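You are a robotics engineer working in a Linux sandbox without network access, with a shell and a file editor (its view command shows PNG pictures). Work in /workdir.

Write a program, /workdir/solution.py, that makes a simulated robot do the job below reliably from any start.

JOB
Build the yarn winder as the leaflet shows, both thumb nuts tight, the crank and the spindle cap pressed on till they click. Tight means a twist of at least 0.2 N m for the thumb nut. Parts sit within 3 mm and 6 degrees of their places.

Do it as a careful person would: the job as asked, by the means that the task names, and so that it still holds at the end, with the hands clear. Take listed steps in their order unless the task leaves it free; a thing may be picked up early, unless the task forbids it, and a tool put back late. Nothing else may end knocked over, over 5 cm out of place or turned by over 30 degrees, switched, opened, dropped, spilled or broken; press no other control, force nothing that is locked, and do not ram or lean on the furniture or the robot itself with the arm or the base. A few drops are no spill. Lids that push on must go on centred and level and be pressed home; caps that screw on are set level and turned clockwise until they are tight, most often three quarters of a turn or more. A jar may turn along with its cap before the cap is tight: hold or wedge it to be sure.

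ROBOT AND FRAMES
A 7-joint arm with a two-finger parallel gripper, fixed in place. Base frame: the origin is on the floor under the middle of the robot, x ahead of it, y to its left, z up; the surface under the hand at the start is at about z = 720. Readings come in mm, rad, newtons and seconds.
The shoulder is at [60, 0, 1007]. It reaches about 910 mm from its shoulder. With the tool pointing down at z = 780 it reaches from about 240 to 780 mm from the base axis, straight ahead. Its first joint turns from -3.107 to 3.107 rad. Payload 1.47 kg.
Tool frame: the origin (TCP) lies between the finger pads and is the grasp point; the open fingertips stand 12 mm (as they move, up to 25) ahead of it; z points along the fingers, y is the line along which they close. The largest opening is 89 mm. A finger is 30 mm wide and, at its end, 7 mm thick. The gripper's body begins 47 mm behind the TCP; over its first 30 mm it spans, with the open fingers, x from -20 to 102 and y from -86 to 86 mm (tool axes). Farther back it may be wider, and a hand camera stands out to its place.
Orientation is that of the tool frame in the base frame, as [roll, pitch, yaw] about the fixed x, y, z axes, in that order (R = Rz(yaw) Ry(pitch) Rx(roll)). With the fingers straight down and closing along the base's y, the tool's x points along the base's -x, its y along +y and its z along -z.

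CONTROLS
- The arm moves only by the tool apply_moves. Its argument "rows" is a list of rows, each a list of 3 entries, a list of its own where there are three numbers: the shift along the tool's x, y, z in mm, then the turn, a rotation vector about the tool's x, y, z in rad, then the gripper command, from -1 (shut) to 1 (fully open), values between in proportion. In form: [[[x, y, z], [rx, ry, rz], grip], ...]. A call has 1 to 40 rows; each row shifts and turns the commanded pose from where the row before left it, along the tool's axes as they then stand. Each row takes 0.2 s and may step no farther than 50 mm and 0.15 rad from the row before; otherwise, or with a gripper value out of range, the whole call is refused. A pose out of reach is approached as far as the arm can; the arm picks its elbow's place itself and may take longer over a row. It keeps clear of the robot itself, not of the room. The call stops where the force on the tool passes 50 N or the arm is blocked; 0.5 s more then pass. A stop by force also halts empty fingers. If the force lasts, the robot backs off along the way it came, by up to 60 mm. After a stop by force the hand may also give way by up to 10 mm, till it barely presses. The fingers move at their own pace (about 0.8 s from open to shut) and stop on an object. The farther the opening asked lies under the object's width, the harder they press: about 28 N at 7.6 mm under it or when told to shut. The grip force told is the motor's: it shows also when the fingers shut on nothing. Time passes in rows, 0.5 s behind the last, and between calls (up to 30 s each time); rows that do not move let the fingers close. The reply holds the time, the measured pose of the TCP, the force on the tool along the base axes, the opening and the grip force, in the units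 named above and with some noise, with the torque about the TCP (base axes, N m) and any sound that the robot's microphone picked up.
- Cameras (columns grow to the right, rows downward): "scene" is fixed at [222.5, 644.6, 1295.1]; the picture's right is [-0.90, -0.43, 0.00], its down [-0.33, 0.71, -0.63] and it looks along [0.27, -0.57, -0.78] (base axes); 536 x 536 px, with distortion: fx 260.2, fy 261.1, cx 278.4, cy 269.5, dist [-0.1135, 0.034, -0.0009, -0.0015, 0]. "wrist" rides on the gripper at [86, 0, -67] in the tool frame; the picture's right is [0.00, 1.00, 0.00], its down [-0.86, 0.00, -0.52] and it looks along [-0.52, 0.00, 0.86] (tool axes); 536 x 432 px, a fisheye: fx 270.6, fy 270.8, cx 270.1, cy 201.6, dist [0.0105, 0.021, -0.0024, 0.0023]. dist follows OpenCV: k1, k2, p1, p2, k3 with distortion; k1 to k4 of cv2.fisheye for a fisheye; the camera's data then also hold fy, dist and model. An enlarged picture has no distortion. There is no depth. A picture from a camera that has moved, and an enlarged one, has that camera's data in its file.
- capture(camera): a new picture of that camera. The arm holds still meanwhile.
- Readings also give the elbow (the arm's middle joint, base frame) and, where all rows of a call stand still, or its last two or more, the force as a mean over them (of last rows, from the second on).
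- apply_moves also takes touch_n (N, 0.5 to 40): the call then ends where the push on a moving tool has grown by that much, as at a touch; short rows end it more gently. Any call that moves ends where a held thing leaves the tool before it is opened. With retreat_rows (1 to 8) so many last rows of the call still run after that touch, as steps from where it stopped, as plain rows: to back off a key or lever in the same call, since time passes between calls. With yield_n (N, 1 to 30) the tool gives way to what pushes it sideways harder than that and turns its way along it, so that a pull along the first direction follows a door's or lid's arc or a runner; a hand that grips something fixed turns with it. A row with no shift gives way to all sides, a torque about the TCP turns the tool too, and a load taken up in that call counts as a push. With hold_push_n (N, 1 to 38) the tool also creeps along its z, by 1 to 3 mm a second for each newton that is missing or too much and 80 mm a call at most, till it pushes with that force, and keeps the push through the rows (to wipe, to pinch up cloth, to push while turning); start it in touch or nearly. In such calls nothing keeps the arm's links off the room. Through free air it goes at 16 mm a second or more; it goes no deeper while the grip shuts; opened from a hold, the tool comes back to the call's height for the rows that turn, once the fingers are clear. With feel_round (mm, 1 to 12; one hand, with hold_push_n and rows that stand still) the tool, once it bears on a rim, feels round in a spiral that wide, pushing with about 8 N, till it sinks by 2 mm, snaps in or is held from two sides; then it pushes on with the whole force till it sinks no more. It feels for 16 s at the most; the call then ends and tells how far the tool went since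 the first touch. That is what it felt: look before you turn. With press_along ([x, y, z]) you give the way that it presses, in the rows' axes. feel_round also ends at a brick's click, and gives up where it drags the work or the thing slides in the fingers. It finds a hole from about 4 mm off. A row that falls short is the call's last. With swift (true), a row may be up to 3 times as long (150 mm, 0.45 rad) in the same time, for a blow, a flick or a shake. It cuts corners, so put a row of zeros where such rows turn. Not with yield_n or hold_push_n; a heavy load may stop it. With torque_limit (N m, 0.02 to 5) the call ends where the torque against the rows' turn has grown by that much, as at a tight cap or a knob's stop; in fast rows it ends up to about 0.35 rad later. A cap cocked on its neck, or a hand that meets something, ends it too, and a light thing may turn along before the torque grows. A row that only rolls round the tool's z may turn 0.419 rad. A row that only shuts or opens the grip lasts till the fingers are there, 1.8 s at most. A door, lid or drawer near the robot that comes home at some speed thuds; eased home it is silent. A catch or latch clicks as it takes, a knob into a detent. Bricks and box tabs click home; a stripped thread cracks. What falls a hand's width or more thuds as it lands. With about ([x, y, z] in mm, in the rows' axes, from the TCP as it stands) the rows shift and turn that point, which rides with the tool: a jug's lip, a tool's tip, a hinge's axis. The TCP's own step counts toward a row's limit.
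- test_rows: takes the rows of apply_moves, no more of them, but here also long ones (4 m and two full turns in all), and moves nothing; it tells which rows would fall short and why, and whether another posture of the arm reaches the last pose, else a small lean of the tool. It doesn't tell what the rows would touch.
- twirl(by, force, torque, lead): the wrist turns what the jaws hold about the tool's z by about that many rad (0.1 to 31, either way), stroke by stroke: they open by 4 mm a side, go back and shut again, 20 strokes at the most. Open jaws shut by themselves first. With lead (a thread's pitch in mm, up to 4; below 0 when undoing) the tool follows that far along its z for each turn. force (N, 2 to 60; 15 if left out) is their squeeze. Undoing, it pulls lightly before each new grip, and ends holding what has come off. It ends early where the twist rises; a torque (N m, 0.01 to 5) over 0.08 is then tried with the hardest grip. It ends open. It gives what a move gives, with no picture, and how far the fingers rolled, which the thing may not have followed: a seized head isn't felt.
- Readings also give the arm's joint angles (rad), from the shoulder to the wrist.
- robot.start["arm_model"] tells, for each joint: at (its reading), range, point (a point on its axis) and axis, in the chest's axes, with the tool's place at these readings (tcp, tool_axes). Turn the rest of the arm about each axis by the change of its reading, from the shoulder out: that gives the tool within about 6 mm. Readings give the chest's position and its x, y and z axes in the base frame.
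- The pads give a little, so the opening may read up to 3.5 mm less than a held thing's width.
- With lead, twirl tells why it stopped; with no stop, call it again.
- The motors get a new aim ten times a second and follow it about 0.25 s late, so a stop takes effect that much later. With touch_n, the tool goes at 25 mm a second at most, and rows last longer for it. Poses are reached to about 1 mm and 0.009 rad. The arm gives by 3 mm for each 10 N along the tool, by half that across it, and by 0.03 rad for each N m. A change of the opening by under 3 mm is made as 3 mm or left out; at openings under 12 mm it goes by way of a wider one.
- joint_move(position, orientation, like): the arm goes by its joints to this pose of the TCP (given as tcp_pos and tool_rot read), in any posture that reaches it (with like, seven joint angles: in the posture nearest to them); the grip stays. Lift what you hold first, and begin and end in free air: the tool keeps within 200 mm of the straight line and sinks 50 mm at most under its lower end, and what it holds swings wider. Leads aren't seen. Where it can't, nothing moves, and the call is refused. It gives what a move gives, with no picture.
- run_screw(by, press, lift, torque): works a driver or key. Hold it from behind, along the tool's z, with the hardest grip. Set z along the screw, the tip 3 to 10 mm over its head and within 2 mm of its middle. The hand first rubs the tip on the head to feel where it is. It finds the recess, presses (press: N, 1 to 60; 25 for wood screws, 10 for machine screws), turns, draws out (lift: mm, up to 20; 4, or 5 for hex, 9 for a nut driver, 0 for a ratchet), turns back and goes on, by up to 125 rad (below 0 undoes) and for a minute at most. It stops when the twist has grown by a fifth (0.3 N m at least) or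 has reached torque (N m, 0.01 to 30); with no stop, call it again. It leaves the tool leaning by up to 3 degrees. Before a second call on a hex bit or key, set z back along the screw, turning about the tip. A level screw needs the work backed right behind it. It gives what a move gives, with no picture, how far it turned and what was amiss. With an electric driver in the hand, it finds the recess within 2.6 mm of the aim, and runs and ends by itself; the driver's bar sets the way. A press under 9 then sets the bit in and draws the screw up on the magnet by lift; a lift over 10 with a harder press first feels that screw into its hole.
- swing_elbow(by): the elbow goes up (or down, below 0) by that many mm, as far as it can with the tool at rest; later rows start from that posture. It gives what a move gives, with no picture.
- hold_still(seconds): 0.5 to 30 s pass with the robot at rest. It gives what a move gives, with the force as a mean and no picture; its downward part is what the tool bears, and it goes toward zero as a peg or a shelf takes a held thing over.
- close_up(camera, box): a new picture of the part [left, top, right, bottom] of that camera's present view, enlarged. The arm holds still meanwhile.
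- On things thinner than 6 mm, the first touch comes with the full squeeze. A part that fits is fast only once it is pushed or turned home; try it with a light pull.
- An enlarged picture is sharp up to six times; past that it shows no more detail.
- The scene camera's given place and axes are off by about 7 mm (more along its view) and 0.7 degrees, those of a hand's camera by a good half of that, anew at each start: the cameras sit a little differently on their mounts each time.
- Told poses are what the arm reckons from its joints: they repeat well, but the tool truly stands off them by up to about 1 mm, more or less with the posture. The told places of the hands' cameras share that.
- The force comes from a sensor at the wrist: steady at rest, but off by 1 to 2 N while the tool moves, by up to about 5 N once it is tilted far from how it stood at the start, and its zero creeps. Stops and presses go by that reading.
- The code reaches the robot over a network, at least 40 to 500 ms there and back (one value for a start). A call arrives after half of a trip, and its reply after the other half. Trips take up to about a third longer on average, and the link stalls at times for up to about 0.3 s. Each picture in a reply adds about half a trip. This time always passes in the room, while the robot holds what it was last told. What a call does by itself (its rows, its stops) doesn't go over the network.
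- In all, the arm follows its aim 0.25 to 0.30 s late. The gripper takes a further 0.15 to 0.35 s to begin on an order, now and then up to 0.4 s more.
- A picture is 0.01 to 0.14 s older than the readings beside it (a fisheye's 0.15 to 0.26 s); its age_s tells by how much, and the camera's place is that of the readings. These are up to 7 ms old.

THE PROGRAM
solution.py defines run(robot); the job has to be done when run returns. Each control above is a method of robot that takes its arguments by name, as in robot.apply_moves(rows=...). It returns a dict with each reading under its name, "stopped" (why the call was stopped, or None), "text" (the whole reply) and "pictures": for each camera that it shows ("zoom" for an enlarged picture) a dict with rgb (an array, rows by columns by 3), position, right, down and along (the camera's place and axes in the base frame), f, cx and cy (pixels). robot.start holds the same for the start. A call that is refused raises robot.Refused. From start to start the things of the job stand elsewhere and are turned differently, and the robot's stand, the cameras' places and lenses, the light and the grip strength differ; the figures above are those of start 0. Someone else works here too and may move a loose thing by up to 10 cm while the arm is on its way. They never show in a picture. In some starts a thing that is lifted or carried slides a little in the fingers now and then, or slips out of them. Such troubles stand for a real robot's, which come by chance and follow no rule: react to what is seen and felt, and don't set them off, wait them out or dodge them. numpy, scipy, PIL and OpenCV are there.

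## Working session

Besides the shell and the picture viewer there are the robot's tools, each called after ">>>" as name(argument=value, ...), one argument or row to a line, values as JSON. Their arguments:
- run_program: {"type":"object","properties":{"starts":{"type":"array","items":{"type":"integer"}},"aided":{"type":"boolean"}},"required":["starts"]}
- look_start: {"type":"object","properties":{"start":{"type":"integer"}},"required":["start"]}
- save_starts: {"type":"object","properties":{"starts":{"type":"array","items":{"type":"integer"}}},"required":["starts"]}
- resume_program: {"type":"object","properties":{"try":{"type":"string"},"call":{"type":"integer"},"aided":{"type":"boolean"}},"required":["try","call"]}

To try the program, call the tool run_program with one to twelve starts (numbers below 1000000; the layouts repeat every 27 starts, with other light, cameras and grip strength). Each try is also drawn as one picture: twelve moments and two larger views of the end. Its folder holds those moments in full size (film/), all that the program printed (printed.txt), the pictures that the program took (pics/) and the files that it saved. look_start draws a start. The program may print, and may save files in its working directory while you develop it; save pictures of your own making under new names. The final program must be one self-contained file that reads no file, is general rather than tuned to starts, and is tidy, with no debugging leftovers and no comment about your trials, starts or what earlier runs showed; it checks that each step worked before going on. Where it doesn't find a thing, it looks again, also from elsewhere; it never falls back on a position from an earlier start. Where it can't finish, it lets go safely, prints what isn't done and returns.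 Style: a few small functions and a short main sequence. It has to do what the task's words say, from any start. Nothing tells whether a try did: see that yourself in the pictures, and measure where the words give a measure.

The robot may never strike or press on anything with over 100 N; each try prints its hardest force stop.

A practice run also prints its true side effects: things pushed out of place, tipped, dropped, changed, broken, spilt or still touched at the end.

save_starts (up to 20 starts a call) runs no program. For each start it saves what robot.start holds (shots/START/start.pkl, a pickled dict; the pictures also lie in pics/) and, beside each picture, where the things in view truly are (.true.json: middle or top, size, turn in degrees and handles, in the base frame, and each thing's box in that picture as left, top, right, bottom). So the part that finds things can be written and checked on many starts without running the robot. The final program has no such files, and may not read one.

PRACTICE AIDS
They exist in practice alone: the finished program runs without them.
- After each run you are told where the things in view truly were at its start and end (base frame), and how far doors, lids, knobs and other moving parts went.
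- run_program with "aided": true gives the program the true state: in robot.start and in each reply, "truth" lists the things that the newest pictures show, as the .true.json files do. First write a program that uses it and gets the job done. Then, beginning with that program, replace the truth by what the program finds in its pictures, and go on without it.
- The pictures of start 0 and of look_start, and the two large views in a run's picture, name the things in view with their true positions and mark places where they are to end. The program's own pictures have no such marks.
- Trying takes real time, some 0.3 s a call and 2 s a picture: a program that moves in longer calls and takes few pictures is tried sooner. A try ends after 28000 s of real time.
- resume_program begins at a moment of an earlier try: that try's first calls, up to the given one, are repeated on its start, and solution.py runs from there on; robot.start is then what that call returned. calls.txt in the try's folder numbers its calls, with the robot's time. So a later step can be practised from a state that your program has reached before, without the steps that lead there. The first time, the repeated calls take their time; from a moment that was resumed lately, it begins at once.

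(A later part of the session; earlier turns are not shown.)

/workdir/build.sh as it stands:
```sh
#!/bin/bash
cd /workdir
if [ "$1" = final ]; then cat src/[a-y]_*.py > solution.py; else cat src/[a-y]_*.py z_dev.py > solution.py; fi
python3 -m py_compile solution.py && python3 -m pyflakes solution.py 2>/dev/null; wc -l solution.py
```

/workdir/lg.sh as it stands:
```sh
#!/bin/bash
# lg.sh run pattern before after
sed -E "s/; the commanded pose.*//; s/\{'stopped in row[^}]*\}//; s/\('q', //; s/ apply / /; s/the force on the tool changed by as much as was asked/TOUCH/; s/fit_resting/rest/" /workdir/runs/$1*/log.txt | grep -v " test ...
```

```bash
cd /workdir && cat src/h_bench.py
```

```text
# ---------------------------------------------------------------- finding things

UPRIGHT = np.eye(4)
CRANK_LYING = [shift(z=12) @ turn(x=4.2 * DEG) @ turn(y=side * 92 * DEG) for side in (-1, 1)]
GUIDE_STAND = (*GUIDE_BLOCK, *[Rod([(24, 8), (56, 8)], colour, x) for colour, x in (("purple", 30), ("orange", -30))])


def resting(part, rotation):
    """The part turned so, with its lowest point at zero."""
    return shift(z=-carry(rotation, skin(part.shape, 2))[:, 2].min()) @ rotation


def laid_out(part):
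    """The attitudes in which the part may be laid out."""
    if part is CRANK:
        return [*CRANK_LYING, UPRIGHT]
    return [shift(z=10)] if part is BRIDGE else [shift(z=8)] if part in GUIDES else [UPRIGHT]


def fallen(part):
    """The attitudes in which it may come to rest after a fall, the most upright first."""
    if part is CRANK:
        return [UPRIGHT, *CRANK_LYING, resting(part, turn(y=np.pi) @ turn(x=30 * DEG))]
    return [UPRIGHT] * (part not in GUIDES) + [resting(part, turn(y=tilt * DEG)) for tilt in part.tilts]


def all_turns(part, attitudes):
    """These attitudes, in all the turns about the vertical that differ in their colours."""
    count = 72 if part is BRIDGE else 36 if part is CRANK else 24
    return [way for attitude in attitudes
            for way in turned(attitude, count if part.turns == 1 or abs(attitude[2, 2]) < 0.99 else 1)]


def calibrate(arm, views, base, searches):
    """Fits the base's pose and the wrist camera's mount together; gives the pose and the fit's support."""
    for search in searches:
        base = shift(z=TABLE - base[2, 3]) @ base
        x, support = fit_edges(views, BASE, lambda x, view: (base @ nudge(x), view.told @ arm.mount @ nudge(x[6:])),
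                               [8, 8, 0.4, 0, 0, 0.05, 4, 4, 6, 0.01, 0.01, 0.01], search)
        base, arm.mount = base @ nudge(x), arm.mount @ nudge(x[6:])
    return base, support


def table_bearing(robot):
    """The way from the shoulder to the middle of the table within reach."""
    scan = Scan([View(robot.start["pictures"]["scene"])], Grid(SHOULDER, 700, 10))
    green = (scan.slice("table", 0) > 0.6) & (norm(scan.grid.places - SHOULDER[:2], axis=2) < 700)
    if green.sum() < 200:
        raise Trouble("the table is not in sight")
    return bearing(np.median(scan.grid.places[green], 0))


def find_base(arm):
    ahead = table_bearing(arm.robot)
    for swing in (0, -20, 20):
        way = ahead + swing * DEG
        view = arm.viewpoint((*SHOULDER[:2] + 520 * np.array([np.cos(way), np.sin(way)]), TABLE), 480, way, 28 * DEG)
        if swing == 0:
            spot = view[:3, 3] - 80 * np.array([np.cos(way), np.sin(way), 0])
            arm.line(frame(spot, (turn(z=way - bearing(arm.pose[:3, 3])) @ arm.pose)[:3, :3]))
            arm.take_posture(tool(spot, way))
        arm.line(view)
        wide = arm.look()
        for score, guess in islice(Scan([wide], Grid(view[:3, 3], 450, 4)).best(BASE, turned(UPRIGHT, 60)), 1):
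            if score > 0.62:
                return fit_pose([wide], BASE, guess, [8, 8, 6, 0, 0, 0.06], 14)[0]
    raise Trouble("the base is not in sight")


def overview(arm, base, enlarged=True):
    """Wide views of the table and enlarged ones of the base, from three sides and high above all things."""
    wide, near = [], []
    for x, y, distance, swing, lean in ((-20, -60, 430, 0, 28), (-90, -20, 410, 90, 18), (130, -40, 410, -90, 18)):
        target = carry(base, (x, y, 0))
        arm.line(arm.viewpoint(target, distance, bearing(target) + swing * DEG, lean * DEG))
        wide.append(arm.look())
        near += [arm.look(carry(base, (22, 0, 22)), 370)] if enlarged else []
    return wide, near


def likeliest(room, scan, shape, ways, left_out=(), prior=1.0):
    """Yields (score, pose) for free places of the table where the shape seems to be."""
    free = room.top & ~room.bulky & (grown(room.relief(room.others(*left_out)), 6, room.grid.cell) < 1)
    far = norm(scan.grid.places - room.base[:2, 3], axis=2)
    return scan.best(shape, ways, free[room.grid.cells(scan.grid.places)] * prior * np.clip(1.6 - far / 500, 0, 1))


def take_stock(room, views):
    """Finds the loose parts, the most distinct first, and then what else stands about."""
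    scan = Scan(views, room.grid)
    room.measure(scan)
    for _, pose in islice(likeliest(room, scan, GUIDE_STAND, turned(UPRIGHT, 60)), 1):
        room.note(GUIDES[0], pose @ GUIDE_SOCKETS[GUIDES[0]])
        room.note(GUIDES[1], pose @ GUIDE_SOCKETS[GUIDES[1]])
    for part in (RED, BLUE, PLATTER, CONE, SPINDLE, BRIDGE, CRANK, *NUTS, CAP):
        for _, pose in islice(likeliest(room, scan, part.shape, all_turns(part, laid_out(part))), 1):
            room.note(part, pose)
    room.size_up_clutter(views)


def survey(arm):
    base = find_base(arm)
    wide, near = overview(arm, base)
    base, support = calibrate(arm, near, base, (14, 14, 8, 3))
    if support < 0.45:
        raise Trouble("the base does not look as it should")
    for view in wide:
        view.pose = view.told @ arm.mount
    room = Room(base)
    take_stock(room, wide)
    for x, swing in ((-40, 140), (90, 60), (-30, -50), (80, -140)):
        target = carry(base, (x, 0, 22))
        if approach(arm, room, arm.viewpoint(target, 240, bearing(target) - swing * DEG, 0)):
            near.append(arm.look(target, 240))
    room.base = calibrate(arm, near, base, (3, 0))[0]
    room.things["base"] = BASE, room.base
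    return room


def body(arm):
    """Points of the hand, and of the part that it holds, in the tool's frame."""
    points = hand_points(int(max(arm.width, arm.opening)), 20)
    return np.vstack([points, carry(arm.held, skin(arm.part.shape, 4))]) if arm.part else points


def approach(arm, room, goal):
    """Travels over all things to the nearest free pose above the goal."""
    route = Space(room, room.others()).route(arm.aim, goal, body(arm))
    lifted = shift(z=route[0][2, 3] - arm.aim[2, 3]) @ arm.aim
    if lifted[2, 3] > arm.aim[2, 3] + 1:
        arm.line(lifted)
    arrived = arm.follow([pose for a, b in zip([arm.aim, *route], route) for pose in between(a, b, 1.05)])
    arm.raise_elbow()
    return arrived


def untangle(arm, room):
    """Brings the arm back to its usual posture, high over the base."""
    approach(arm, room, shift(z=60) @ arm.aim)
    arm.line(shift(z=max(TABLE + 380 - arm.aim[2, 3], 0)) @ arm.aim)
    way = bearing(room.base[:3, 3])
    arm.take_posture(tool((*SHOULDER[:2] + 400 * np.array([np.cos(way), np.sin(way)]), TABLE + 380), way))


def inspect(arm, room, target, unlike=()):
    """Takes the camera to where it looks down on the target, from another side than the given views."""
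    if arm.tangled():
        untangle(arm, room)
    space, best = Space(room, room.others()), (np.inf, None)
    for swing, lean in product(range(-90, 91, 30), (0, 14, 28, 40)):
        wish = arm.viewpoint(target, 270, bearing(target) + swing * DEG, lean * DEG)
        pose = space.freed(wish, body(arm))
        cost = (norm(pose[:3, 3] - wish[:3, 3]) + abs(lean - 20) + 15 * abs(twist(pose) - twist(arm.aim))
                + abs(swing) / 6 + 400 * max(0.35 - wrist_bend(pose), 0)
                + sum(max(170 - norm((pose @ arm.camera - view.pose)[:3, 3]), 0) for view in unlike))
        best = min(best, (cost, pose), key=lambda entry: entry[0])
    approach(arm, room, best[1])


def middle(part, pose):
    points = skin(part.shape, 4)
    return carry(pose, (points.min(0) + points.max(0)) / 2), norm(np.ptp(points, axis=0))


def fit_part(views, room, part, guess, search, sink=0.1, tilt=0.0):
    """Fits a resting part, which may lie higher or lower by about sink and lean by about tilt."""
    centre = middle(part, guess)[0]
    spin = 0 if part.round and abs(guess[2, 2]) > 0.99 else 0.1
    poses = lambda x, view: (shift(*centre) @ nudge(x) @ shift(*-centre) @ guess, view.pose)
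    x, support = fit_edges(views, part.shape, poses, [5, 5, sink, tilt, tilt, spin], search, room.others(part))
    return poses(x, views[0])[0], support


def best_fit(views, room, part, guesses, search, **freedom):
    best = max((fit_part(views, room, part, guess, search, **freedom) for guess in guesses), key=lambda fit: fit[1])
    return max(best, fit_part(views, room, part, best[0], search, **freedom), key=lambda fit: fit[1])


def close_look(arm, part, pose, margin=30):
    centre, size = middle(part, pose)
    return arm.look(centre, 0.85 * size + margin)


def spins(part, pose):
    """The turns about its own axis that a part's colours leave open."""
    count, period = (1, 0) if part.round or part is CRANK else (2, 2) if part is BRIDGE else (3, 2 / part.turns)
    count *= 2 if part in GUIDES else 1
    return [pose @ turn(z=np.pi * period * k / count) for k in range(count)]


def look_near(arm, room, part):
    """Looks for the part as it was last seen, at that place or near it."""
    last = room.things[part][1]
    inspect(arm, room, middle(part, last)[0])
    if part in room.handled:
        pose, support = best_fit([close_look(arm, part, last)], room, part, [last], 3, sink=2 * room.covers(last))
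        if support > 0.4:
            return pose
    scan = Scan([arm.look()], Grid(last[:3, 3], 280))
    near = norm(scan.grid.places - last[:2, 3], axis=2)
    holder = "rest" if part is BRIDGE else "block" if part in GUIDES else None
    for _, guess in islice(likeliest(room, scan, part.shape, all_turns(part, laid_out(part)), (part, holder),
                                     np.clip(1 - near / 600, 0, 1) * (near < 150)), 2):
        pose, support = best_fit([close_look(arm, part, guess)], room, part, spins(part, guess), 7)
        if support > 0.4:
            return pose
    return None


def perches(room, scan, part, attitudes, prior):
    """Where the part may lie in these attitudes, on the table or on the work: (score, pose), the likeliest first."""
    cells, relief, found = room.grid.cells(scan.grid.places), room.relief(room.others(part, "rest")), []
    for level in (0, 22, 35, 46):
        spots = (room.top & (room.clutter == 0) & (abs(relief - level) < 3))[cells] * prior
        if spots.sum() > 10:
            found += islice(scan.best(part.shape, [shift(z=level) @ way for way in attitudes], spots), 3)
    return sorted(found, key=lambda entry: -entry[0])


def identify(arm, room, part, guess):
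    """Looks at a place from two sides and tries all the ways in which the part may lie there."""
    centre, views = middle(part, guess)[0], []
    for _ in range(2):
        inspect(arm, room, centre, views)
        views.append(close_look(arm, part, guess, 80))
    scan = Scan(views, Grid(centre, 200))
    prior = norm(scan.grid.places - centre[:2], axis=2) < 30 + middle(part, guess)[1] / 2
    guesses = []
    for attitude in fallen(part) + laid_out(part)[:part is BRIDGE or part in GUIDES]:
        ways = all_turns(part, [attitude])
        for sector in np.array_split(ways, min(4, len(ways))):
            guesses += [entry[1] for entry in perches(room, scan, part, list(sector), prior)[:1]]
    guesses = [spun for guess in guesses for spun in (spins(part, guess) if guess[2, 2] > 0.99 or part in GUIDES else [guess])]
    if not guesses:
        return None, 0
    flat = best_fit(views, room, part, guesses, 6)
    return flat if flat[1] > 0.5 else max(flat, best_fit(views, room, part, guesses, 10, sink=8, tilt=0.25), key=lambda fit: fit[1])


def look_everywhere(arm, room, part):
    """Searches the whole table for a part that has fallen or was not seen."""
    last = room.things.pop(part, (None, room.base))[1]
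    untangle(arm, room)
    scan = Scan(overview(arm, room.base, False)[0], Grid(room.base[:3, 3], 480, 3))
    prior = np.clip(1 - norm(scan.grid.places - last[:2, 3], axis=2) / 1500, 0, 1)
    tried = [pose[:2, 3] for other, (_, pose) in room.things.items() if other in NUTS]
    for _, guess in perches(room, scan, part, all_turns(part, fallen(part) + laid_out(part)), prior)[:6]:
        if all(norm(middle(part, guess)[0][:2] - place) > 20 for place in tried):
            pose, support = identify(arm, room, part, guess)
            if support > 0.36:
                return pose
            tried.append(middle(part, guess)[0][:2])
    raise Trouble("it is nowhere to be seen")


def locate(arm, room, part):
    pose = look_near(arm, room, part) if part in room.things else None
    room.note(part, look_everywhere(arm, room, part) if pose is None else pose)
```

```bash
cd /workdir && cat src/i_job.py
```

```text
# ---------------------------------------------------------------- handling parts

def seats(room, part):
    """The poses in which the part may go home; a gear's teeth have to meet its neighbour's gaps."""
    seat = room.base @ part.seat
    mate = {BLUE: RED, SPINDLE: BLUE}.get(part)
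    if mate:
        mate_turn = yaw(inv(room.base) @ room.things[mate][1])
        seat = seat @ turn(z=np.pi + (np.pi - mate_turn * mate.turns) / part.turns)
    return [(0, seat @ turn(z=2 * np.pi * k / part.turns)) for k in range(part.turns)]


def spare_places(room, part, attitude):
    """Poses on free stretches of the table, well within reach, as (cost, pose)."""
    taken = ~room.top | (np.maximum(room.relief(room.others(part)), room.clutter) > 1)
    free, reach = distance_to(taken, room.grid.cell), norm(room.grid.places - SHOULDER[:2], axis=2)
    merit = np.minimum(free, 80) - abs(reach - 500) / 8 - norm(room.grid.places - room.base[:2, 3], axis=2) / 20
    merit[free < 45] -= 100
    places, best = [], merit.max()
    for _ in range(5):
        cell = np.unravel_index(merit.argmax(), merit.shape)
        spot = room.grid.places[cell]
        ways = [shift(*spot - middle(part, way)[0][:2], TABLE) @ way for way in turned(attitude, 24)]
        places += [((best - merit[cell]) / 20, way) for way in ways
                   if middle(part, way)[1] < 100 or not grown(taken.astype(np.uint8), 6, room.grid.cell)[
                       room.grid.cells(carry(way, skin(part.shape, 4)))].any()]
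        merit[norm(room.grid.places - spot, axis=2) < 60] = -np.inf
    return places


def fit_for_flipping(room, part, places):
    """Those places of a lying part from which the hand can stand it up."""
    space, lying = Space(room, room.others(part)), places[0][1]
    flips = sorted(grasps(room, part, part.grips + part.spare_grips, (lying, shift(*lying[:2, 3], TABLE))),
                   key=lambda option: option[0])[:12]
    rated = [(cost + min([more + easiest([(0, pose)], grasp, width, space)[0] for more, width, grasp in flips],
                         default=np.inf), pose) for cost, pose in places]
    return [place for place in rated if place[0] < np.inf]


def choose(arm, room, part, grips, goals):
    """The best plan that the arm can follow, or None."""
    for plan in plans(room, part, grips, goals) if goals else ():
        over = [shift(z=60) @ plan.pick, plan.pick, shift(z=80) @ plan.pick, shift(z=part.entry + 30) @ plan.place, plan.place]
        if arm.can_follow([pose for a, b in zip([arm.aim, *over], over) for pose in between(a, b, 4)]):
            return plan
    return None


def hover(arm, room, pose):
    """Takes the tool straight over the pose."""
    approach(arm, room, pose)
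    arm.line(frame((*pose[:2, 3], arm.aim[2, 3]), pose[:3, :3]))


def reach_down(arm, room, pose):
    hover(arm, room, pose)
    if not arm.line(pose, 1 / 12, touch_n=6) and arm.pose[2, 3] > pose[2, 3] + 2:
        raise Trouble("the fingers met something")


def still_there(arm, room, part, pose, within):
    again, support = fit_part([close_look(arm, part, pose)], room, part, pose, 3)
    if support < 0.25 or norm(middle(part, again)[0] - middle(part, pose)[0]) > within:
        raise Trouble("it has moved")
    return again


def take(arm, room, part, plan):
    """Grasps the part, looking at it again on the way down and before closing."""
    planned = room.things[part][1]
    arm.set_fingers(opening_for(plan.width))
    approach(arm, room, plan.pick @ shift(z=-75))
    pose = still_there(arm, room, part, planned, 5)
    reach_down(arm, room, pose @ inv(planned) @ plan.pick)
    pose = still_there(arm, room, part, pose, 2)
    room.handled.add(part)
    arm.set_fingers(0)
    if not -5 < arm.width - plan.width < 3:
        arm.set_fingers(opening_for(plan.width))
        raise Trouble("the grasp missed")
    del room.things[part]
    held = inv(arm.pose) @ pose
    arm.part, arm.part_width = part, arm.width
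    arm.held = shift(y=(inv(plan.pick) @ planned)[1, 3] - held[1, 3]) @ held


def measure_held(arm, room):
    """Fits the part as it sits between the pads, where it may have slid down or swung."""
    part, pads = arm.part, shift(z=15)
    view = close_look(arm, part, shift(z=-4) @ arm.pose @ arm.held, 38)

    def fit(held, search):
        poses = lambda x, view: (arm.pose @ pads @ nudge(x) @ inv(pads) @ held, view.pose)
        sigma = [1.5, 0.3, 1.5, 0.004, 0.03, 0.003 if part.round else 0.01]
        x, support = fit_edges([view], part.shape, poses, sigma, search, room.others())
        return pads @ nudge(x) @ inv(pads) @ held, support

    down = -arm.pose[2, :3] * (1, 0, 1)
    fits = [(*fit(shift(*slide * down) @ arm.held, 4), slide) for slide in (0, 4, 8, 12)]
    held, support = fit(max(fits, key=lambda entry: entry[1] - entry[2] / 200)[0], 3)
    if support > 0.3:
        arm.held = held


def sighted(arm, room, part, seat):
    """The seat as the camera sees it from here, by the thing that takes the part."""
    host = {CRANK: RED, PLATTER: SPINDLE, CONE: SPINDLE, CAP: SPINDLE}.get(part, "base")
    shape, pose = room.things[host]
    if host != "base":
        pose = frame((room.base @ host.seat)[:3, 3], turn(z=yaw(pose))[:3, :3])
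    view = arm.look(carry(seat, (0, 0, part.entry if part is not BRIDGE else 0)), 130)
    others = [*room.others(host), (part.shape, arm.pose @ arm.held)]
    x, support = fit_edges([view], shape, lambda x, view: (shift(*x) @ pose, view.pose), [0.7, 0.7, 0.3], 0, others)
    return shift(*x[:2]) @ seat if support > 0.3 else seat


def let_go(arm, room):
    part, arm.part = arm.part, None
    room.things[part] = part.shape, arm.pose @ arm.held
    arm.set_fingers(arm.width + 15)
    approach(arm, room, arm.aim)


def gap_over(arm, seat):
    return (arm.pose @ arm.held)[2, 3] - seat[2, 3]


def lower(arm, seat, force):
    """Lowers the held part slowly till it bears, at most a little past its seat."""
    arm.line(shift(z=-gap_over(arm, seat) - 3) @ arm.aim, 1 / 16, touch_n=force)


def set_down(arm, room, place):
    part = arm.part
    approach(arm, room, place @ inv(arm.held))
    measure_held(arm, room)
    hover(arm, room, place @ inv(arm.held))
    lower(arm, place, 4)
    let_go(arm, room)
    room.things[part] = part.shape, place


def move_aside(arm, room, part):
    """Sets the part down in a free place: upright, or else a step nearer to upright."""
    here = room.things[part][1]
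    lying = [way for way in fallen(part) if abs(way[2, 2]) < 0.9]
    tipping = [resting(part, turn(y=tilt * DEG)) for tilt in {RED: [30], BLUE: [30], PLATTER: [70]}.get(part, [])]
    for attitude in [UPRIGHT] * (part not in GUIDES) + tipping + lying:
        places = spare_places(room, part, attitude)
        if abs(attitude[2, 2]) < 0.2 and places:
            places = fit_for_flipping(room, part, places)
        plan = choose(arm, room, part, part.grips + part.spare_grips, places)
        if plan:
            take(arm, room, part, plan)
            return set_down(arm, room, plan.place @ inv(plan.pick) @ here)
    raise Trouble("there is no way to grasp it")


def rock(arm, seat, angle):
    """Turns the held gear to and fro under a light push, so that its teeth find the gaps."""
    angles = np.r_[np.linspace(0, angle, 6), np.linspace(angle, -angle, 12)]
    arm.push(3, [seat @ turn(z=swing) @ inv(seat) @ arm.aim for swing in angles])


def slide_on(arm, room, seat):
    """Takes the held part down to its seat, or a nut to the start of its thread, feeling for the way."""
    part = arm.part
    enough = 7.5 if part in NUTS else 1.5
    for _ in range(5):
        lower(arm, seat, 8)
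        if gap_over(arm, seat) > enough:
            measure_held(arm, room)
        if gap_over(arm, seat) < enough:
            break
        if part in (BLUE, SPINDLE) and 5 < gap_over(arm, seat) < 12:
            rock(arm, seat, np.pi / part.turns)
        else:
            arm.push(10, feel_round=3)
        if gap_over(arm, seat) < (4 if part in (CRANK, CAP) else enough):
            break
    if gap_over(arm, seat) > max(enough, 4):
        raise Trouble("it does not go on")


def put_on(arm, room, part, plan):
    seat = plan.place @ inv(plan.pick) @ room.things[part][1]
    take(arm, room, part, plan)
    approach(arm, room, shift(z=part.entry + 12) @ seat @ inv(arm.held))
    measure_held(arm, room)
    seat = sighted(arm, room, part, seat)
    hover(arm, room, shift(z=part.entry + 12) @ seat @ inv(arm.held))
    arm.clicked = False
    slide_on(arm, room, seat)
    if part in (CRANK, CAP) and not arm.clicked:
        arm.push(16)
    height = max(gap_over(arm, seat), 0) if part in NUTS else 0
    let_go(arm, room)
    room.things[part] = part.shape, shift(z=height) @ seat


# ---------------------------------------------------------------- fastening

def nut_grasp(seat, heading, lean):
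    """The fingers round a nut, with their lowest corners 4 mm over the bridge."""
    return tool(carry(seat, (0, 0, 10)), heading, lean) @ shift(z=6 - 16 * np.tan(abs(lean)) - fingertip(26))


def nut_stroke(room, part, seat):
    """A long clockwise sweep of the hand round the nut that meets nothing, as poses."""
    space, sweeps = Space(room, room.others(part, BRIDGE)), []
    for lean in (0, -10, 10, -15, 15):
        poses = [nut_grasp(seat, bearing(seat[:3, 3]) + swing, lean * DEG) for swing in np.arange(2.8, -2.8, -0.1)]
        risks = [space.risk(limb_at(pose, 36, 26)) if awkwardness(pose) < np.inf else np.inf for pose in poses]
        for first, count in product(range(len(poses)), range(6, 25)):
            if first + count <= len(poses):
                cost = 40 / count + max(risks[first:first + count]) + abs(lean) / 10 + abs(first + count / 2 - 28) / 100
                sweeps.append((cost, poses[first:first + count]))
    cost, sweep = min(sweeps, key=lambda entry: entry[0])
    if cost == np.inf:
        raise Trouble("there is no room to turn it")
    return sweep


def wind_back(arm, sweep):
    """Opens the fingers round the nut, goes back to the start of the sweep and shuts them."""
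    nearest = np.argmin([abs(wrap(heading_of(pose) - heading_of(arm.aim))) for pose in sweep])
    arm.set_fingers(36)
    arm.follow(sweep[nearest::-1])
    arm.set_fingers(0)
    if not 22 < arm.width < 29:
        raise Trouble("it is not on its post")


def peak_twist(arm, sweep):
    """Turns the nut in small steps till it takes 0.3 N m; gives the highest twist read."""
    arm.note(arm.robot.hold_still(seconds=1))
    zero, peak = arm.reply["wrist_torque"][2], 0.0
    for count, pose in enumerate(pose for a, b in zip(sweep, sweep[1:9]) for pose in between(a, b, 0.4)):
        arm.follow([pose])
        peak = max(peak, arm.reply["wrist_torque"][2] - zero)
        if peak >= 0.3 or count > 6 and peak < 0.06:
            break
    return peak


def screw_down(arm, room, part):
    sweep = nut_stroke(room, part, frame((*room.things[part][1][:2, 3], TABLE + part.seat[2, 3])))
    sinking, peaks = [shift(z=-0.8 * k / len(sweep)) @ pose for k, pose in enumerate(sweep)], []
    arm.set_fingers(36)
    reach_down(arm, room, sweep[len(sweep) // 2])
    for _ in range(700 // len(sweep)):
        wind_back(arm, sweep)
        if not arm.follow(sinking, torque_limit=0.17):
            wind_back(arm, sweep)
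            peaks.append(peak_twist(arm, sweep))
            if max(peaks) > 0.27 or sum(peak > 0.22 for peak in peaks) > 2:
                arm.set_fingers(36)
                room.things[part] = part.shape, frame((*room.things[part][1][:2, 3], TABLE + part.seat[2, 3]))
                return
    raise Trouble("it does not come tight")


def press_home(arm, room, part):
    """Presses on the part's top with the shut fingers till it clicks."""
    top = carry(room.things[part][1], (0, 0, 14 if part is CRANK else 18))
    arm.set_fingers(0)
    pose = tool(top + (fingertip(0) + 5) * Z, yaw(room.base) + np.pi / 2)
    reach_down(arm, room, pose)
    arm.line(shift(z=-12) @ pose, 1 / 16, touch_n=4)
    for force in (20, 28, 36):
        if not arm.clicked:
            arm.push(force)
    if not arm.clicked:
        raise Trouble("it does not click")


# ---------------------------------------------------------------- the job

def height_on_seat(room, part):
    """How far the part stands over its seat, if it is in line with it and rightly turned."""
    miss = inv(room.base @ part.seat) @ room.things[part][1]
    askew = abs(wrap(yaw(miss), 2 * np.pi / part.turns)) if part.turns < 3 else 0
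    return miss[2, 3] if norm(miss[:2, 3]) < 2.7 and miss[2, 2] > 0.99 and askew < 5 * DEG else np.inf


def make_safe(arm, room):
    """Puts down whatever the hand holds, and lifts the hand clear."""
    part = arm.part
    try:
        arm.check_hold()
        if part:
            space, attitudes = Space(room, room.others()), sorted(fallen(part), key=lambda way: -way[2, :3] @ (arm.pose @ arm.held)[2, :3])
            cost, pose = easiest(spare_places(room, part, attitudes[0]), inv(arm.held), arm.part_width, space)
            set_down(arm, room, pose @ arm.held) if cost < np.inf else let_go(arm, room)
    except Slipped:
        arm.part = None
        room.things[part] = part.shape, shift(*(arm.pose @ arm.held)[:2, 3], TABLE)
    arm.set_fingers(max(arm.opening, arm.width + 8))
    approach(arm, room, shift(z=30) @ arm.aim)


def fit_on(arm, room, part):
    """Looks where the part is and takes it a stage on, till it is seen to be home and is fast."""
    tight, troubles = False, []
    for _ in range(12):
        try:
            locate(arm, room, part)
            height = height_on_seat(room, part)
            if part in NUTS and height < 8.5 and not (tight and height < 2):
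                screw_down(arm, room, part)
                tight = True
            elif part in (CRANK, CAP) and height < 6 and not arm.clicked:
                press_home(arm, room, part)
            elif abs(height) < 2.5:
                return
            elif plan := choose(arm, room, part, part.grips, seats(room, part)):
                put_on(arm, room, part, plan)
            else:
                move_aside(arm, room, part)
        except Trouble as trouble:
            print(f"{part.name}: {trouble}")
            troubles.append(str(trouble))
            make_safe(arm, room)
            if troubles.count(str(trouble)) > 3:
                break
    raise Trouble(f"the {part.name} could not be fitted")


def run(robot):
    arm, room, left = Arm(robot), None, list(STEPS)
    try:
        room = survey(arm)
        while left:
            fit_on(arm, room, left[0])
            left.pop(0)
    except (Trouble, robot.Refused) as trouble:
        print(f"Stopped: {trouble}. Not done: {', '.join(part.name for part in left)}.")
    if room:
        make_safe(arm, room)
        approach(arm, room, shift(z=80) @ arm.aim)
    if not left:
        print("The yarn winder is built.")
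```

```bash
cd /workdir && cat z_dev.py && cat dev.py && ./build.sh && ls runs | tail -5
```

```text
# ==== development hooks (not part of the final program)
import pickle as _pk, sys as _sys
np.set_printoptions(precision=2, suppress=True, linewidth=200)
_log = open("log.txt", "w") if __name__ != "solution_check" else None
_n = [0]
def L(*a): print(*a, file=_log, flush=True)
def _d(P): return "(%.1f %.1f %.1f h%.1f l%.1f)" % (*P[:3, 3], heading_of(P) / DEG, np.arcsin(np.clip(P[2, 0], -1, 1)) / DEG)
_KNOWN = {'stopped','text','clock','tcp_pos','tool_rot','ft_force','wrist_torque','grip_width','gripper_force','joint angles','elbow','chest position','chest axes','truth','pictures','scene','wrist','arm_model'}
class _Robot:
    def __init__(s, r): s._r = r; s.start = r.start; s.Refused = r.Refused; s.k = 0
    def __getattr__(s, name):
        def call(**kw):
            rep = getattr(s._r, name)(**kw); s.k += 1
            who = [f.f_code.co_name for f in (_sys._getframe(i) for i in range(1, 6))]
            who = [w for w in who if w not in ("follow", "line", "set_fingers", "push", "call", "<lambda>", "w", "rest")][:2]
            if name == "test_rows": L("  #%d test" % s.k, rep["text"][:200])
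            elif "tcp_pos" in rep and (name != "hold_still" or kw["seconds"] > .5):
                P = frame(rep["tcp_pos"], Rotation.from_euler("xyz", rep["tool_rot"]).as_matrix())
                L("  #%d" % s.k, "<".join(who), name[:5], len(kw.get("rows", "")), {k: v for k, v in kw.items() if k not in ("rows", "position", "orientation", "like")} or "", "t%.0f" % rep["clock"], _d(P), "F", rep["ft_force"], "T", rep["wrist_torque"], "w", rep["grip_width"], rep["stopped"] or "",
                  {k: v for k, v in rep.items() if k not in _KNOWN and not k.startswith(("joints", "hardest", "mean force"))} or "", ("q", np.round(rep["joint angles"], 1).tolist(), round(rep["elbow"][2])) if "approach" in who else "")

            return rep
        return call
_fit = fit_edges
_fits = []
def fit_edges(views, shape, poses, sigma, search, others=()):
    x, sup = _fit(views, shape, poses, sigma, search, others)
    if _sys._getframe(2).f_code.co_name in ("<genexpr>", "<listcomp>") or _sys._getframe(1).f_code.co_name == "fit" and search == 4: return x, sup
    _n[0] += 1; name = next((p.name for p in STEPS if p.shape is shape), "base"); who = _sys._getframe(2).f_code.co_name
    L("  fit%d" % _n[0], who, name, np.array(x) * np.where(np.array(sigma) < .2, 1e3, 1) * (np.array(sigma) > 0), "sup %.2f" % sup, "" if who == "calibrate" else poses(x, views[-1])[0][:3, 3])
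    v = views[-1]; pose, cam = poses(x, v); im = v.rgb[:, :, ::-1].copy()
    for u in outline(v, shape, pose, cam, others)[1]: cv2.circle(im, (int(u[0] * 16), int(u[1] * 16)), 14, (0, 255, 0), -1, cv2.LINE_AA, 4)
    cv2.putText(im, "%d %s %s %.2f" % (_n[0], who, name, sup), (4, 24), 0, .8, (255, 255, 255), 2)
    cv2.imwrite("fit%03d.jpg" % _n[0], im)
    return x, sup
def _wrapf(name, show):
    f = globals()[name]
    def w(*a, **k):
        r = f(*a, **k); show(r, *a); return r
    globals()[name] = w
def _cv(v): return dict(rgb=v.rgb, told=v.told, pose=v.pose, focal=v.focal, centre=v.centre, dist=v.dist, fisheye=v.fisheye, tool=v.cover[0][1] if v.cover else None, width=float(v.cover[0][0][-3].low[1] * 2) if v.cover else None)
_views = []
_look = Arm.look
def _look2(self, *a):
    v = _look(self, *a); c = _cv(v); c["call"] = self.robot.k; c["who"] = _sys._getframe(1).f_code.co_name; del c["rgb"]; _views.append(c); return v
Arm.look = _look2
_wrapf("choose", lambda r, arm, room, part, *a: L("PLAN", part.name, r and ("%.1f" % r.cost, r.width, _d(r.pick), _d(r.place))))
_wrapf("take_stock", lambda r, room, *a: L("STOCK", {getattr(k, "name", k): np.round(v[1][:2, 3]).tolist() for k, v in room.things.items()}))
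_wrapf("calibrate", lambda r, arm, *a: L("CAL", step_of(r[0]) * [1, 1, 1, 1, 1, 1 / DEG], step_of(arm.mount) * [1, 1, 1, 1e3, 1e3, 1e3]))
_wrapf("peak_twist", lambda r, *a: L("PEAK %.2f" % r))
_wrapf("nut_stroke", lambda r, *a: L("SWEEP", len(r), _d(r[0]), _d(r[-1])))
_wrapf("height_on_seat", lambda r, room, part: L("AT", part.name, "%.1f" % r, (inv(room.base) @ room.things[part][1])[:3, 3], "tilt %.0f" % (np.arccos(np.clip(room.things[part][1][2, 2], -1, 1)) / DEG)))
_wrapf("lower", lambda r, arm, seat, f: L("GAP", arm.part.name, (inv(seat) @ arm.pose @ arm.held)[:3, 3]))
_wrapf("identify", lambda r, arm, room, part, g: L("IDENT", part.name, g[:3, 3], r[0] is not None and (r[0][:3, 3], r[0][2, 2]), r[1]))
_mh = measure_held
def measure_held(arm, room):
    h = arm.held; _mh(arm, room); L("HELD", arm.part.name, step_of(shift(z=-15) @ arm.held @ inv(h) @ shift(z=15)) * [1, 1, 1, 1e3, 1e3, 1e3])
_run = run
def run(robot):
    try: _run(_Robot(robot))
    finally: _pk.dump(_views, open("views.pkl", "wb"))
"""offline helpers: exec the sources"""
import glob, json, pickle, sys, time
for _f in sorted(glob.glob('/workdir/src/[a-y]_*.py')): exec(compile(open(_f).read(), _f, 'exec'))
np.set_printoptions(precision=2, suppress=True, linewidth=160)
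def pic(run, n):
    f = glob.glob(f'/workdir/runs/{run}*/pics/{n:03d}_*.json')[0]
    c = {k: (np.array(v) if isinstance(v, list) else v) for k, v in json.load(open(f)).items()}
    c['rgb'] = cv2.imread(f[:-4]+'png')[:, :, ::-1].copy(); return c
def draw(view, shape, pose, s=1, img=None, col=(0,255,0), others=()):
    im = cv2.resize(view.rgb[:, :, ::-1], None, fx=s, fy=s, interpolation=cv2.INTER_CUBIC) if img is None else img
    for u in outline(view, shape, pose, view.pose, others)[1]:
        cv2.circle(im, (int(((u[0]+.5)*s-.5)*16), int(((u[1]+.5)*s-.5)*16)), 14, col, -1, cv2.LINE_AA, 4)
    return im
def sheet(ims, cols, size, out='/workdir/tmp/a.png'):
    o = []
    for a in ims:
        h, w = a.shape[:2]; s = size/max(h, w); a = cv2.resize(a, (int(w*s), int(h*s)), interpolation=cv2.INTER_AREA)
        b = np.zeros((size, size, 3), np.uint8); b[:a.shape[0], :a.shape[1]] = a; o.append(b)
    while len(o) % cols: o.append(o[0]*0)
    cv2.imwrite(out, np.vstack([np.hstack(o[i:i+cols]) for i in range(0, len(o), cols)]))
def fit_dims(views, make, D, pose, sigma, search=3, rounds=(3,2,1.5,1,.7,.5,.5)):
    """coordinate-wise dims fit by numeric derivative of edge points (same count assumed)"""
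    keys = list(D); d = np.array([D[k] for k in keys], float); d0=d.copy()
    pose, sup = fit_pose(views, make(D), pose, sigma, search)
    errs=[np.zeros(3) for v in views]
    for mm in rounds:
        A=[];b=[];W=[]; n=len(d)+6+3*len(views)
        for i,v in enumerate(views):
            def px(z, keep=None):
                P=shift(*(errs[i]+z[len(d)+6+3*i:][:3]))@pose@nudge(z[len(d):len(d)+6]); sh=make(dict(zip(keys,d+z[:len(d)])))
                p,t=joined([q.edges(carry(inv(P),v.pose[:3,3])) for q in sh]); return carry(P,p),carry(P,p+.1*t),sh,P
            w,w2,sh,P=px(np.zeros(n)); u=v.project(w); N=unit(v.project(w2)-u)[:,::-1]*(-1,1)
            k=v.shows(u)&in_sight(w,v.pose[:3,3],[(sh,P)]); sc=v.focal[0]/np.median(norm(w-v.pose[:3,3],axis=1))
            o,wt=nearest_edges(v,u[k],N[k],max(2,mm*sc)); J=np.zeros((k.sum(),n))
            for j in list(range(len(d)+6))+list(range(len(d)+6+3*i,len(d)+9+3*i)):
                for e in (1e-4,-1e-4):
                    q=px(np.eye(n)[j]*e)[0]
                    if len(q)==len(w): J[:,j]=((v.project(q)-u)*N).sum(1)[k]/e; break
            A.append(J/sc);b.append(o/sc);W.append(wt)
        A=np.vstack(A);b=np.concatenate(b);W=np.concatenate(W); pr=np.r_[[1.5]*len(d),np.maximum(sigma,1e-6),[.1]*3*len(views)]; z=np.zeros(n)
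        cur=np.r_[d-d0,np.zeros(6),np.concatenate(errs)]
        for it in range(6):
            w=W/(1+((b-A@z)/max(.15,mm/2*.7**it))**2)**2/.3**2
            z=np.linalg.solve(A.T*w@A+np.diag(1/pr**2),A.T*w@b-cur/pr**2)
        d=d+z[:len(d)]; pose=pose@nudge(z[len(d):len(d)+6]); errs=[e+z[len(d)+6+3*i:][:3] for i,e in enumerate(errs)]
    return dict(zip(keys,d.round(2).tolist())), pose
def load_survey(run):
    S = pickle.load(open(glob.glob(f'/workdir/runs/{run}/survey.pkl')[0], 'rb'))
    V = [View(s['pic'], cover=[(hand_shape(89, 12), s['tool'])]) for s in S[1:]]
    return S[0]['base'], View(S[0]['pic']), V[0::2], V[1::2]
def truth(start):
    T = {}
    for s in (start % 27, start % 27 + 27):
        for f in glob.glob(f'/workdir/shots/{s}/pics/*.true.json'):
            got = {}
            for t in json.load(open(f))['things']: got.setdefault(t['name'], []).append(t)
            for k, v in got.items():
                if len(v) > len(T.get(k, [])): T[k] = v
    return T
def room_pic(room):
    H = np.maximum(room.relief(room.others()), room.clutter)
    im = cv2.applyColorMap(np.clip(np.sqrt(H)*15, 0, 255).astype(np.uint8), cv2.COLORMAP_TURBO); im[~room.top] //= 3
    for n, o in room.walls: im[room.grid.places @ n[:2] < o] = 200
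    return im[::-1, ::-1].copy()
def desc(P): return '(%.0f %.0f %.0f h%.0f l%.0f)' % (*P[:3,3], heading_of(P)/DEG, np.arcsin(P[2,0])/DEG)
def load_views(run):
    d = glob.glob(f'/workdir/runs/{run}*')[0]; out = []
    files = sorted(f for f in glob.glob(d + '/pics/*.json') if not f.endswith('true.json'))
    meta = pickle.load(open(d + '/views.pkl', 'rb')); files = files[len(files) - len(meta):]
    for c, f in zip(meta, files):
        p = {k: (np.array(v) if isinstance(v, list) else v) for k, v in json.load(open(f)).items()}
        p['rgb'] = cv2.imread(f[:-4] + 'png')[:, :, ::-1].copy()
        w = round(c['width']); v = View(p, cover=[(hand_shape(w, round(fingertip(w))), c['tool'])]); v.pose = c['pose']; v.call, v.who, v.tool, v.width = c['call'], c['who'], c['tool'], w
        assert norm(v.told - c['told']) < 0.5, (f, v.told, c['told'])
        out.append(v)
    return out
1602 solution.py
016_start0
017_start0
018_start0
019_start0
019_start3
```

View /workdir/start0/pics/000_scene.png

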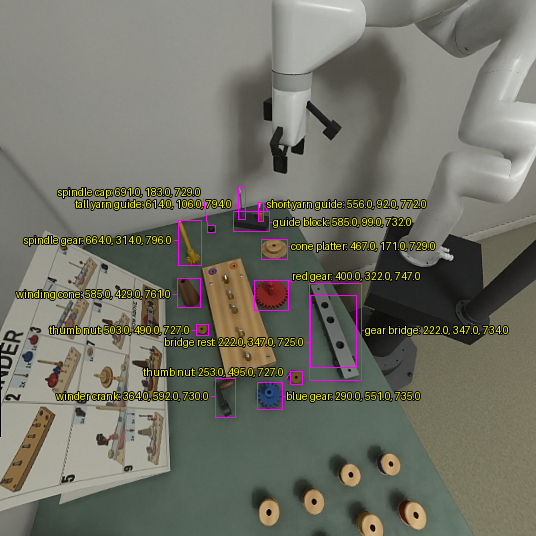

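>>> run_program(
  starts=[0,3],
)

```text
start 0: the program ran to its end; ended at 1388 s after 747 calls; force stops 0; side effects: none; picture: runs/020_start0/film.png
truly, at the start (base frame, mm): red gear middle [400.0, 322.0, 747.0], turned -25.0 degrees; blue gear middle [290.0, 551.0, 735.0], turned -170.0 degrees; spindle gear middle [664.0, 314.0, 796.0], turned 104.0 degrees; gear bridge middle [222.0, 347.0, 734.0], turned -51.0 degrees; cone platter middle [467.0, 171.0, 729.0], turned -134.0 degrees; winding cone middle [585.0, 429.0, 761.0], turned -2.0 degrees; tall yarn guide middle [614.0, 106.0, 794.0], turned 13.0 degrees; short yarn guide middle [556.0, 92.0, 772.0], turned 13.0 degrees; thumb nut middle [253.0, 495.0, 727.0], turned 48.0 degrees; thumb nut middle [503.0, 490.0, 727.0], turned 111.0 degrees; winder crank middle [364.0, 592.0, 730.0], turned -57.0 degrees; spindle cap middle [691.0, 183.0, 729.0], turned -101.0 degrees; guide block middle [585.0, 99.0, 732.0], turned -77.0 degrees; bridge rest middle [222.0, 347.0, 725.0], turned -51.0 degrees
truly, at the end (base frame, mm): red gear middle [406.0, 463.0, 772.0], turned -3.0 degrees; blue gear middle [454.0, 416.0, 760.0], turned -119.0 degrees; spindle gear middle [484.0, 386.0, 821.0], turned 142.0 degrees; gear bridge middle [442.0, 428.0, 762.0], turned -45.0 degrees; cone platter middle [483.0, 386.0, 797.0], turned -108.0 degrees; winding cone middle [484.0, 386.0, 847.0], turned -5.0 degrees; tall yarn guide middle [614.0, 106.0, 794.0], turned 13.0 degrees; short yarn guide middle [556.0, 92.0, 772.0], turned 13.0 degrees; thumb nut middle [364.0, 506.0, 773.0], turned 8.0 degrees; thumb nut middle [520.0, 350.0, 773.0], turned -17.0 degrees; winder crank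 middle [390.0, 448.0, 808.0], turned -47.0 degrees; spindle cap middle [522.0, 586.0, 731.0], turned -117.0 degrees; leaflet middle [603.0, 660.0, 853.0], turned -49.0 degrees; yellow braiding bobbin middle [203.0, 723.0, 738.0], turned -45.0 degrees
red gear: it slipped from the fingers
red gear: it slipped from the fingers
spindle cap: there is no way to grasp it
spindle cap: there is no way to grasp it
spindle cap: there is no way to grasp it
spindle cap: there is no way to grasp it
Stopped: the spindle cap could not be fitted. Not done: spindle cap, tall yarn guide, short yarn guide.

start 3: the program ran to its end; ended at 1448 s after 741 calls; force stops 0; side effects: none; picture: runs/020_start3/film.png
truly, at the start (base frame, mm): red gear middle [271.0, 495.0, 747.0], turned -121.0 degrees; blue gear middle [358.0, 583.0, 735.0], turned 163.0 degrees; spindle gear middle [571.0, 209.0, 796.0], turned 9.0 degrees; gear bridge middle [377.0, 307.0, 734.0], turned -46.0 degrees; cone platter middle [629.0, 20.0, 729.0], turned -132.0 degrees; winding cone middle [772.0, 218.0, 761.0], turned 130.0 degrees; tall yarn guide middle [597.0, 135.0, 794.0], turned 47.0 degrees; short yarn guide middle [556.0, 91.0, 772.0], turned 47.0 degrees; thumb nut middle [507.0, 180.0, 727.0], turned -65.0 degrees; thumb nut middle [362.0, 199.0, 727.0], turned -155.0 degrees; winder crank middle [412.0, 392.0, 730.0], turned -80.0 degrees; spindle cap middle [673.0, 238.0, 729.0], turned 159.0 degrees; guide block middle [577.0, 113.0, 732.0], turned -43.0 degrees; bridge rest middle [377.0, 307.0, 725.0], turned -46.0 degrees
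truly, at the end (base frame, mm): red gear middle [477.0, 463.0, 773.0], turned -110.0 degrees; blue gear middle [524.0, 416.0, 760.0], turned 140.0 degrees; spindle gear middle [555.0, 386.0, 821.0], turned 36.0 degrees; gear bridge middle [512.0, 427.0, 762.0], turned -45.0 degrees; cone platter middle [554.0, 386.0, 797.0], turned 127.0 degrees; winding cone middle [555.0, 387.0, 847.0], turned 151.0 degrees; tall yarn guide middle [597.0, 135.0, 794.0], turned 47.0 degrees; short yarn guide middle [556.0, 91.0, 772.0], turned 47.0 degrees; thumb nut middle [435.0, 506.0, 773.0], turned -46.0 degrees; thumb nut middle [590.0, 350.0, 773.0], turned -61.0 degrees; winder crank middle [461.0, 447.0, 808.0], turned -46.0 degrees; spindle cap middle [613.0, 580.0, 731.0], turned 54.0 degrees; leaflet middle [690.0, 657.0, 853.0], turned -44.0 degrees
red gear: it has moved
spindle cap: there is no way to grasp it
spindle cap: there is no way to grasp it
spindle cap: there is no way to grasp it
spindle cap: there is no way to grasp it
Stopped: the spindle cap could not be fitted. Not done: spindle cap, tall yarn guide, short yarn guide.
```

```bash
cd /workdir && ./lg.sh 020_start0 "PLAN|AT |IDENT|STOCK|left the|PEAK|HELD|GAP" 0 0 200 | head -120
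```

```text
STOCK {'base': [442.0, 429.0], 'tall yarn guide': [613.0, 107.0], 'block': [584.0, 101.0], 'short yarn guide': [555.0, 95.0], 'red gear': [402.0, 323.0], 'blue gear': [290.0, 553.0], 'cone platter': [
--
AT red gear inf [  45.36 -104.42    0.69] tilt 0
PLAN red gear ('3.0', 18, '(407.2 322.9 763.0 h0.5 l0.0)', '(407.4 471.1 787.3 h83.6 l0.0)')
--
  #45 approach<put_on 2  t78 (407.7 322.8 827.7 h0.6 l-0.0) F [-0.3, 0.2, 0.4] T [-0.04, -0.06, -0.01] w 0.0 stopped in row 2: the held thing left the tool
--
AT red gear inf [  43.47 -101.25    0.67] tilt 0
PLAN red gear ('3.3', 18, '(401.1 326.4 763.0 h78.2 l-0.0)', '(406.6 464.1 787.3 h57.8 l0.0)')
--
  #63 approach<put_on 5  t102 (406.3 464.2 835.8 h58.0 l0.0) F [-0.1, -0.1, 0.9] T [0.01, -0.02, 0.0] w 0.0 stopped in row 5: the held thing left the tool
--
IDENT red gear [402.99 416.76 742.  ] (array([403.77, 416.77, 742.97]), np.float64(0.9978854322771828)) 0.7018481463655434
AT red gear inf [-18.54 -35.5   23.64] tilt 4
PLAN red gear ('3.0', 18, '(405.9 420.5 786.3 h53.6 l3.7)', '(407.4 471.1 787.3 h83.6 l0.0)')
--
HELD red gear [-0.33  0.29  2.53 -0.2  27.09 -0.27]
--
GAP red gear [ 0.08 -0.19 -0.46]
--
IDENT red gear [399.99 464.76 781.65] (array([406.79, 463.9 , 744.86]), np.float64(0.9999967962466506)) 0.7136806801125244
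AT red gear 0.5 [-49.74  -0.06  25.53] tilt 0
--
AT blue gear inf [-195.04  -20.18    0.68] tilt 0
PLAN blue gear ('3.0', 18, '(289.8 552.4 758.0 h66.3 l-0.0)', '(453.7 417.0 782.3 h116.1 l0.0)')
--
HELD blue gear [-0.44  0.31  1.01  0.83  6.9  -0.67]
--
GAP blue gear [ 0.1   0.09 -0.32]
--
AT blue gear 1.7 [16.04  0.19 26.68] tilt 0
--
AT spindle gear inf [237.21  76.87   0.66] tilt 0
PLAN spindle gear ('2.2', 10, '(664.1 315.4 838.9 h14.3 l0.0)', '(483.8 386.9 863.2 h54.7 l0.0)')
--
HELD spindle gear [-0.52 -0.16 -0.05 -1.35  2.59  3.23]
--
GAP spindle gear [ 0.46 -0.22  0.41]
--
AT spindle gear -0.3 [58.9   0.35 24.7 ] tilt 0
--
AT gear bridge inf [ -98.71 -212.17   10.63] tilt 0
PLAN gear bridge ('7.2', 34, '(208.4 365.8 754.4 h128.5 l0.0)', '(426.4 444.3 781.7 h135.0 l0.0)')
--
HELD gear bridge [-0.39  1.32 -0.5  -0.71  4.16  4.66]
--
GAP gear bridge [1.04 0.77 1.23]
--
AT gear bridge 0.6 [ 0.1   0.04 38.56] tilt 0
--
AT left thumb nut inf [-180.95  -86.23    0.67] tilt 0
PLAN left thumb nut ('3.8', 26, '(253.1 495.8 746.3 h75.0 l0.0)', '(364.2 506.6 791.7 h60.0 l0.0)')
--
HELD left thumb nut [-0.28 -0.27 -0.24  0.12  1.13 -0.  ]
--
GAP left thumb nut [-0.07  0.29  7.02]
--
AT left thumb nut 8.4 [-110.32    0.62   54.39] tilt 0
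--
PEAK 0.30
--
AT left thumb nut 2.2 [-110.97   -0.05   48.24] tilt 0
--
PEAK 0.34
--
AT left thumb nut 2.0 [-110.8   -0.1   48. ] tilt 0
--
AT right thumb nut inf [-1.28 87.46  0.67] tilt 0
PLAN right thumb nut ('9.0', 26, '(513.3 497.5 746.4 h-150.0 l-0.0)', '(522.9 339.4 791.7 h105.0 l0.0)')
--
HELD right thumb nut [1.16 0.18 0.04 0.18 4.56 0.22]
--
GAP right thumb nut [ 0.02 -0.22  6.67]
--
AT right thumb nut 7.4 [109.4   -0.    53.35] tilt 0
--
PEAK 0.05
--
PEAK 0.01
--
PEAK 0.35
--
AT right thumb nut 1.6 [110.01   0.62  47.64] tilt 0
--
AT winder crank inf [-196.54   78.93   12.67] tilt 92
PLAN winder crank None
PLAN winder crank None
PLAN winder crank ('23.4', 14, '(354.9 617.0 748.2 h139.8 l4.2)', '(289.5 422.6 748.2 h74.9 l4.2)')
--
HELD winder crank [ -1.44   0.21   2.53   0.81 -23.87   4.98]
--
GAP winder crank [-1.71  0.36  0.13]
--
AT winder crank inf [ -99.65 -104.69   12.67] tilt 92
PLAN winder crank None
PLAN winder crank ('22.5', 16, '(249.1 387.1 749.7 h-15.1 l52.0)', '(157.8 510.1 756.2 h79.0 l-40.0)')
--
HELD winder crank [ 0.05  0.25  0.1  -4.27  6.09 12.24]
--
GAP winder crank [ 0.08 -0.12 -0.54]
--
AT winder crank inf [-289.05 -186.01    0.67] tilt 0
PLAN winder crank ('4.0', 24, '(106.1 501.7 746.4 h166.1 l-0.0)', '(406.6 464.1 813.7 h45.0 l0.0)')
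--
HELD winder crank [-0.61 -0.39  1.33 -1.65  7.94 13.57]
--
GAP winder crank [-0.22  0.4  10.84]
--
HELD winder crank [-0.12 -0.06 -0.2  -0.45 -5.02  2.61]
--
AT winder crank 0.8 [-50.3   -1.75  68.79] tilt 0
--
AT winder crank -1.4 [-50.35  -0.29  66.61] tilt 0
--
AT cone platter inf [ 199.69 -163.63    0.66] tilt 0
PLAN cone platter ('16.5', 48, '(464.1 177.6 755.8 h-60.0 l40.0)', '(478.1 390.2 823.6 h-30.0 l40.0)')
--
HELD cone platter [ -3.13  -0.15   2.72   0.43 -11.85   0.28]
--
GAP cone platter [ 1.12 -1.58 -0.03]
```

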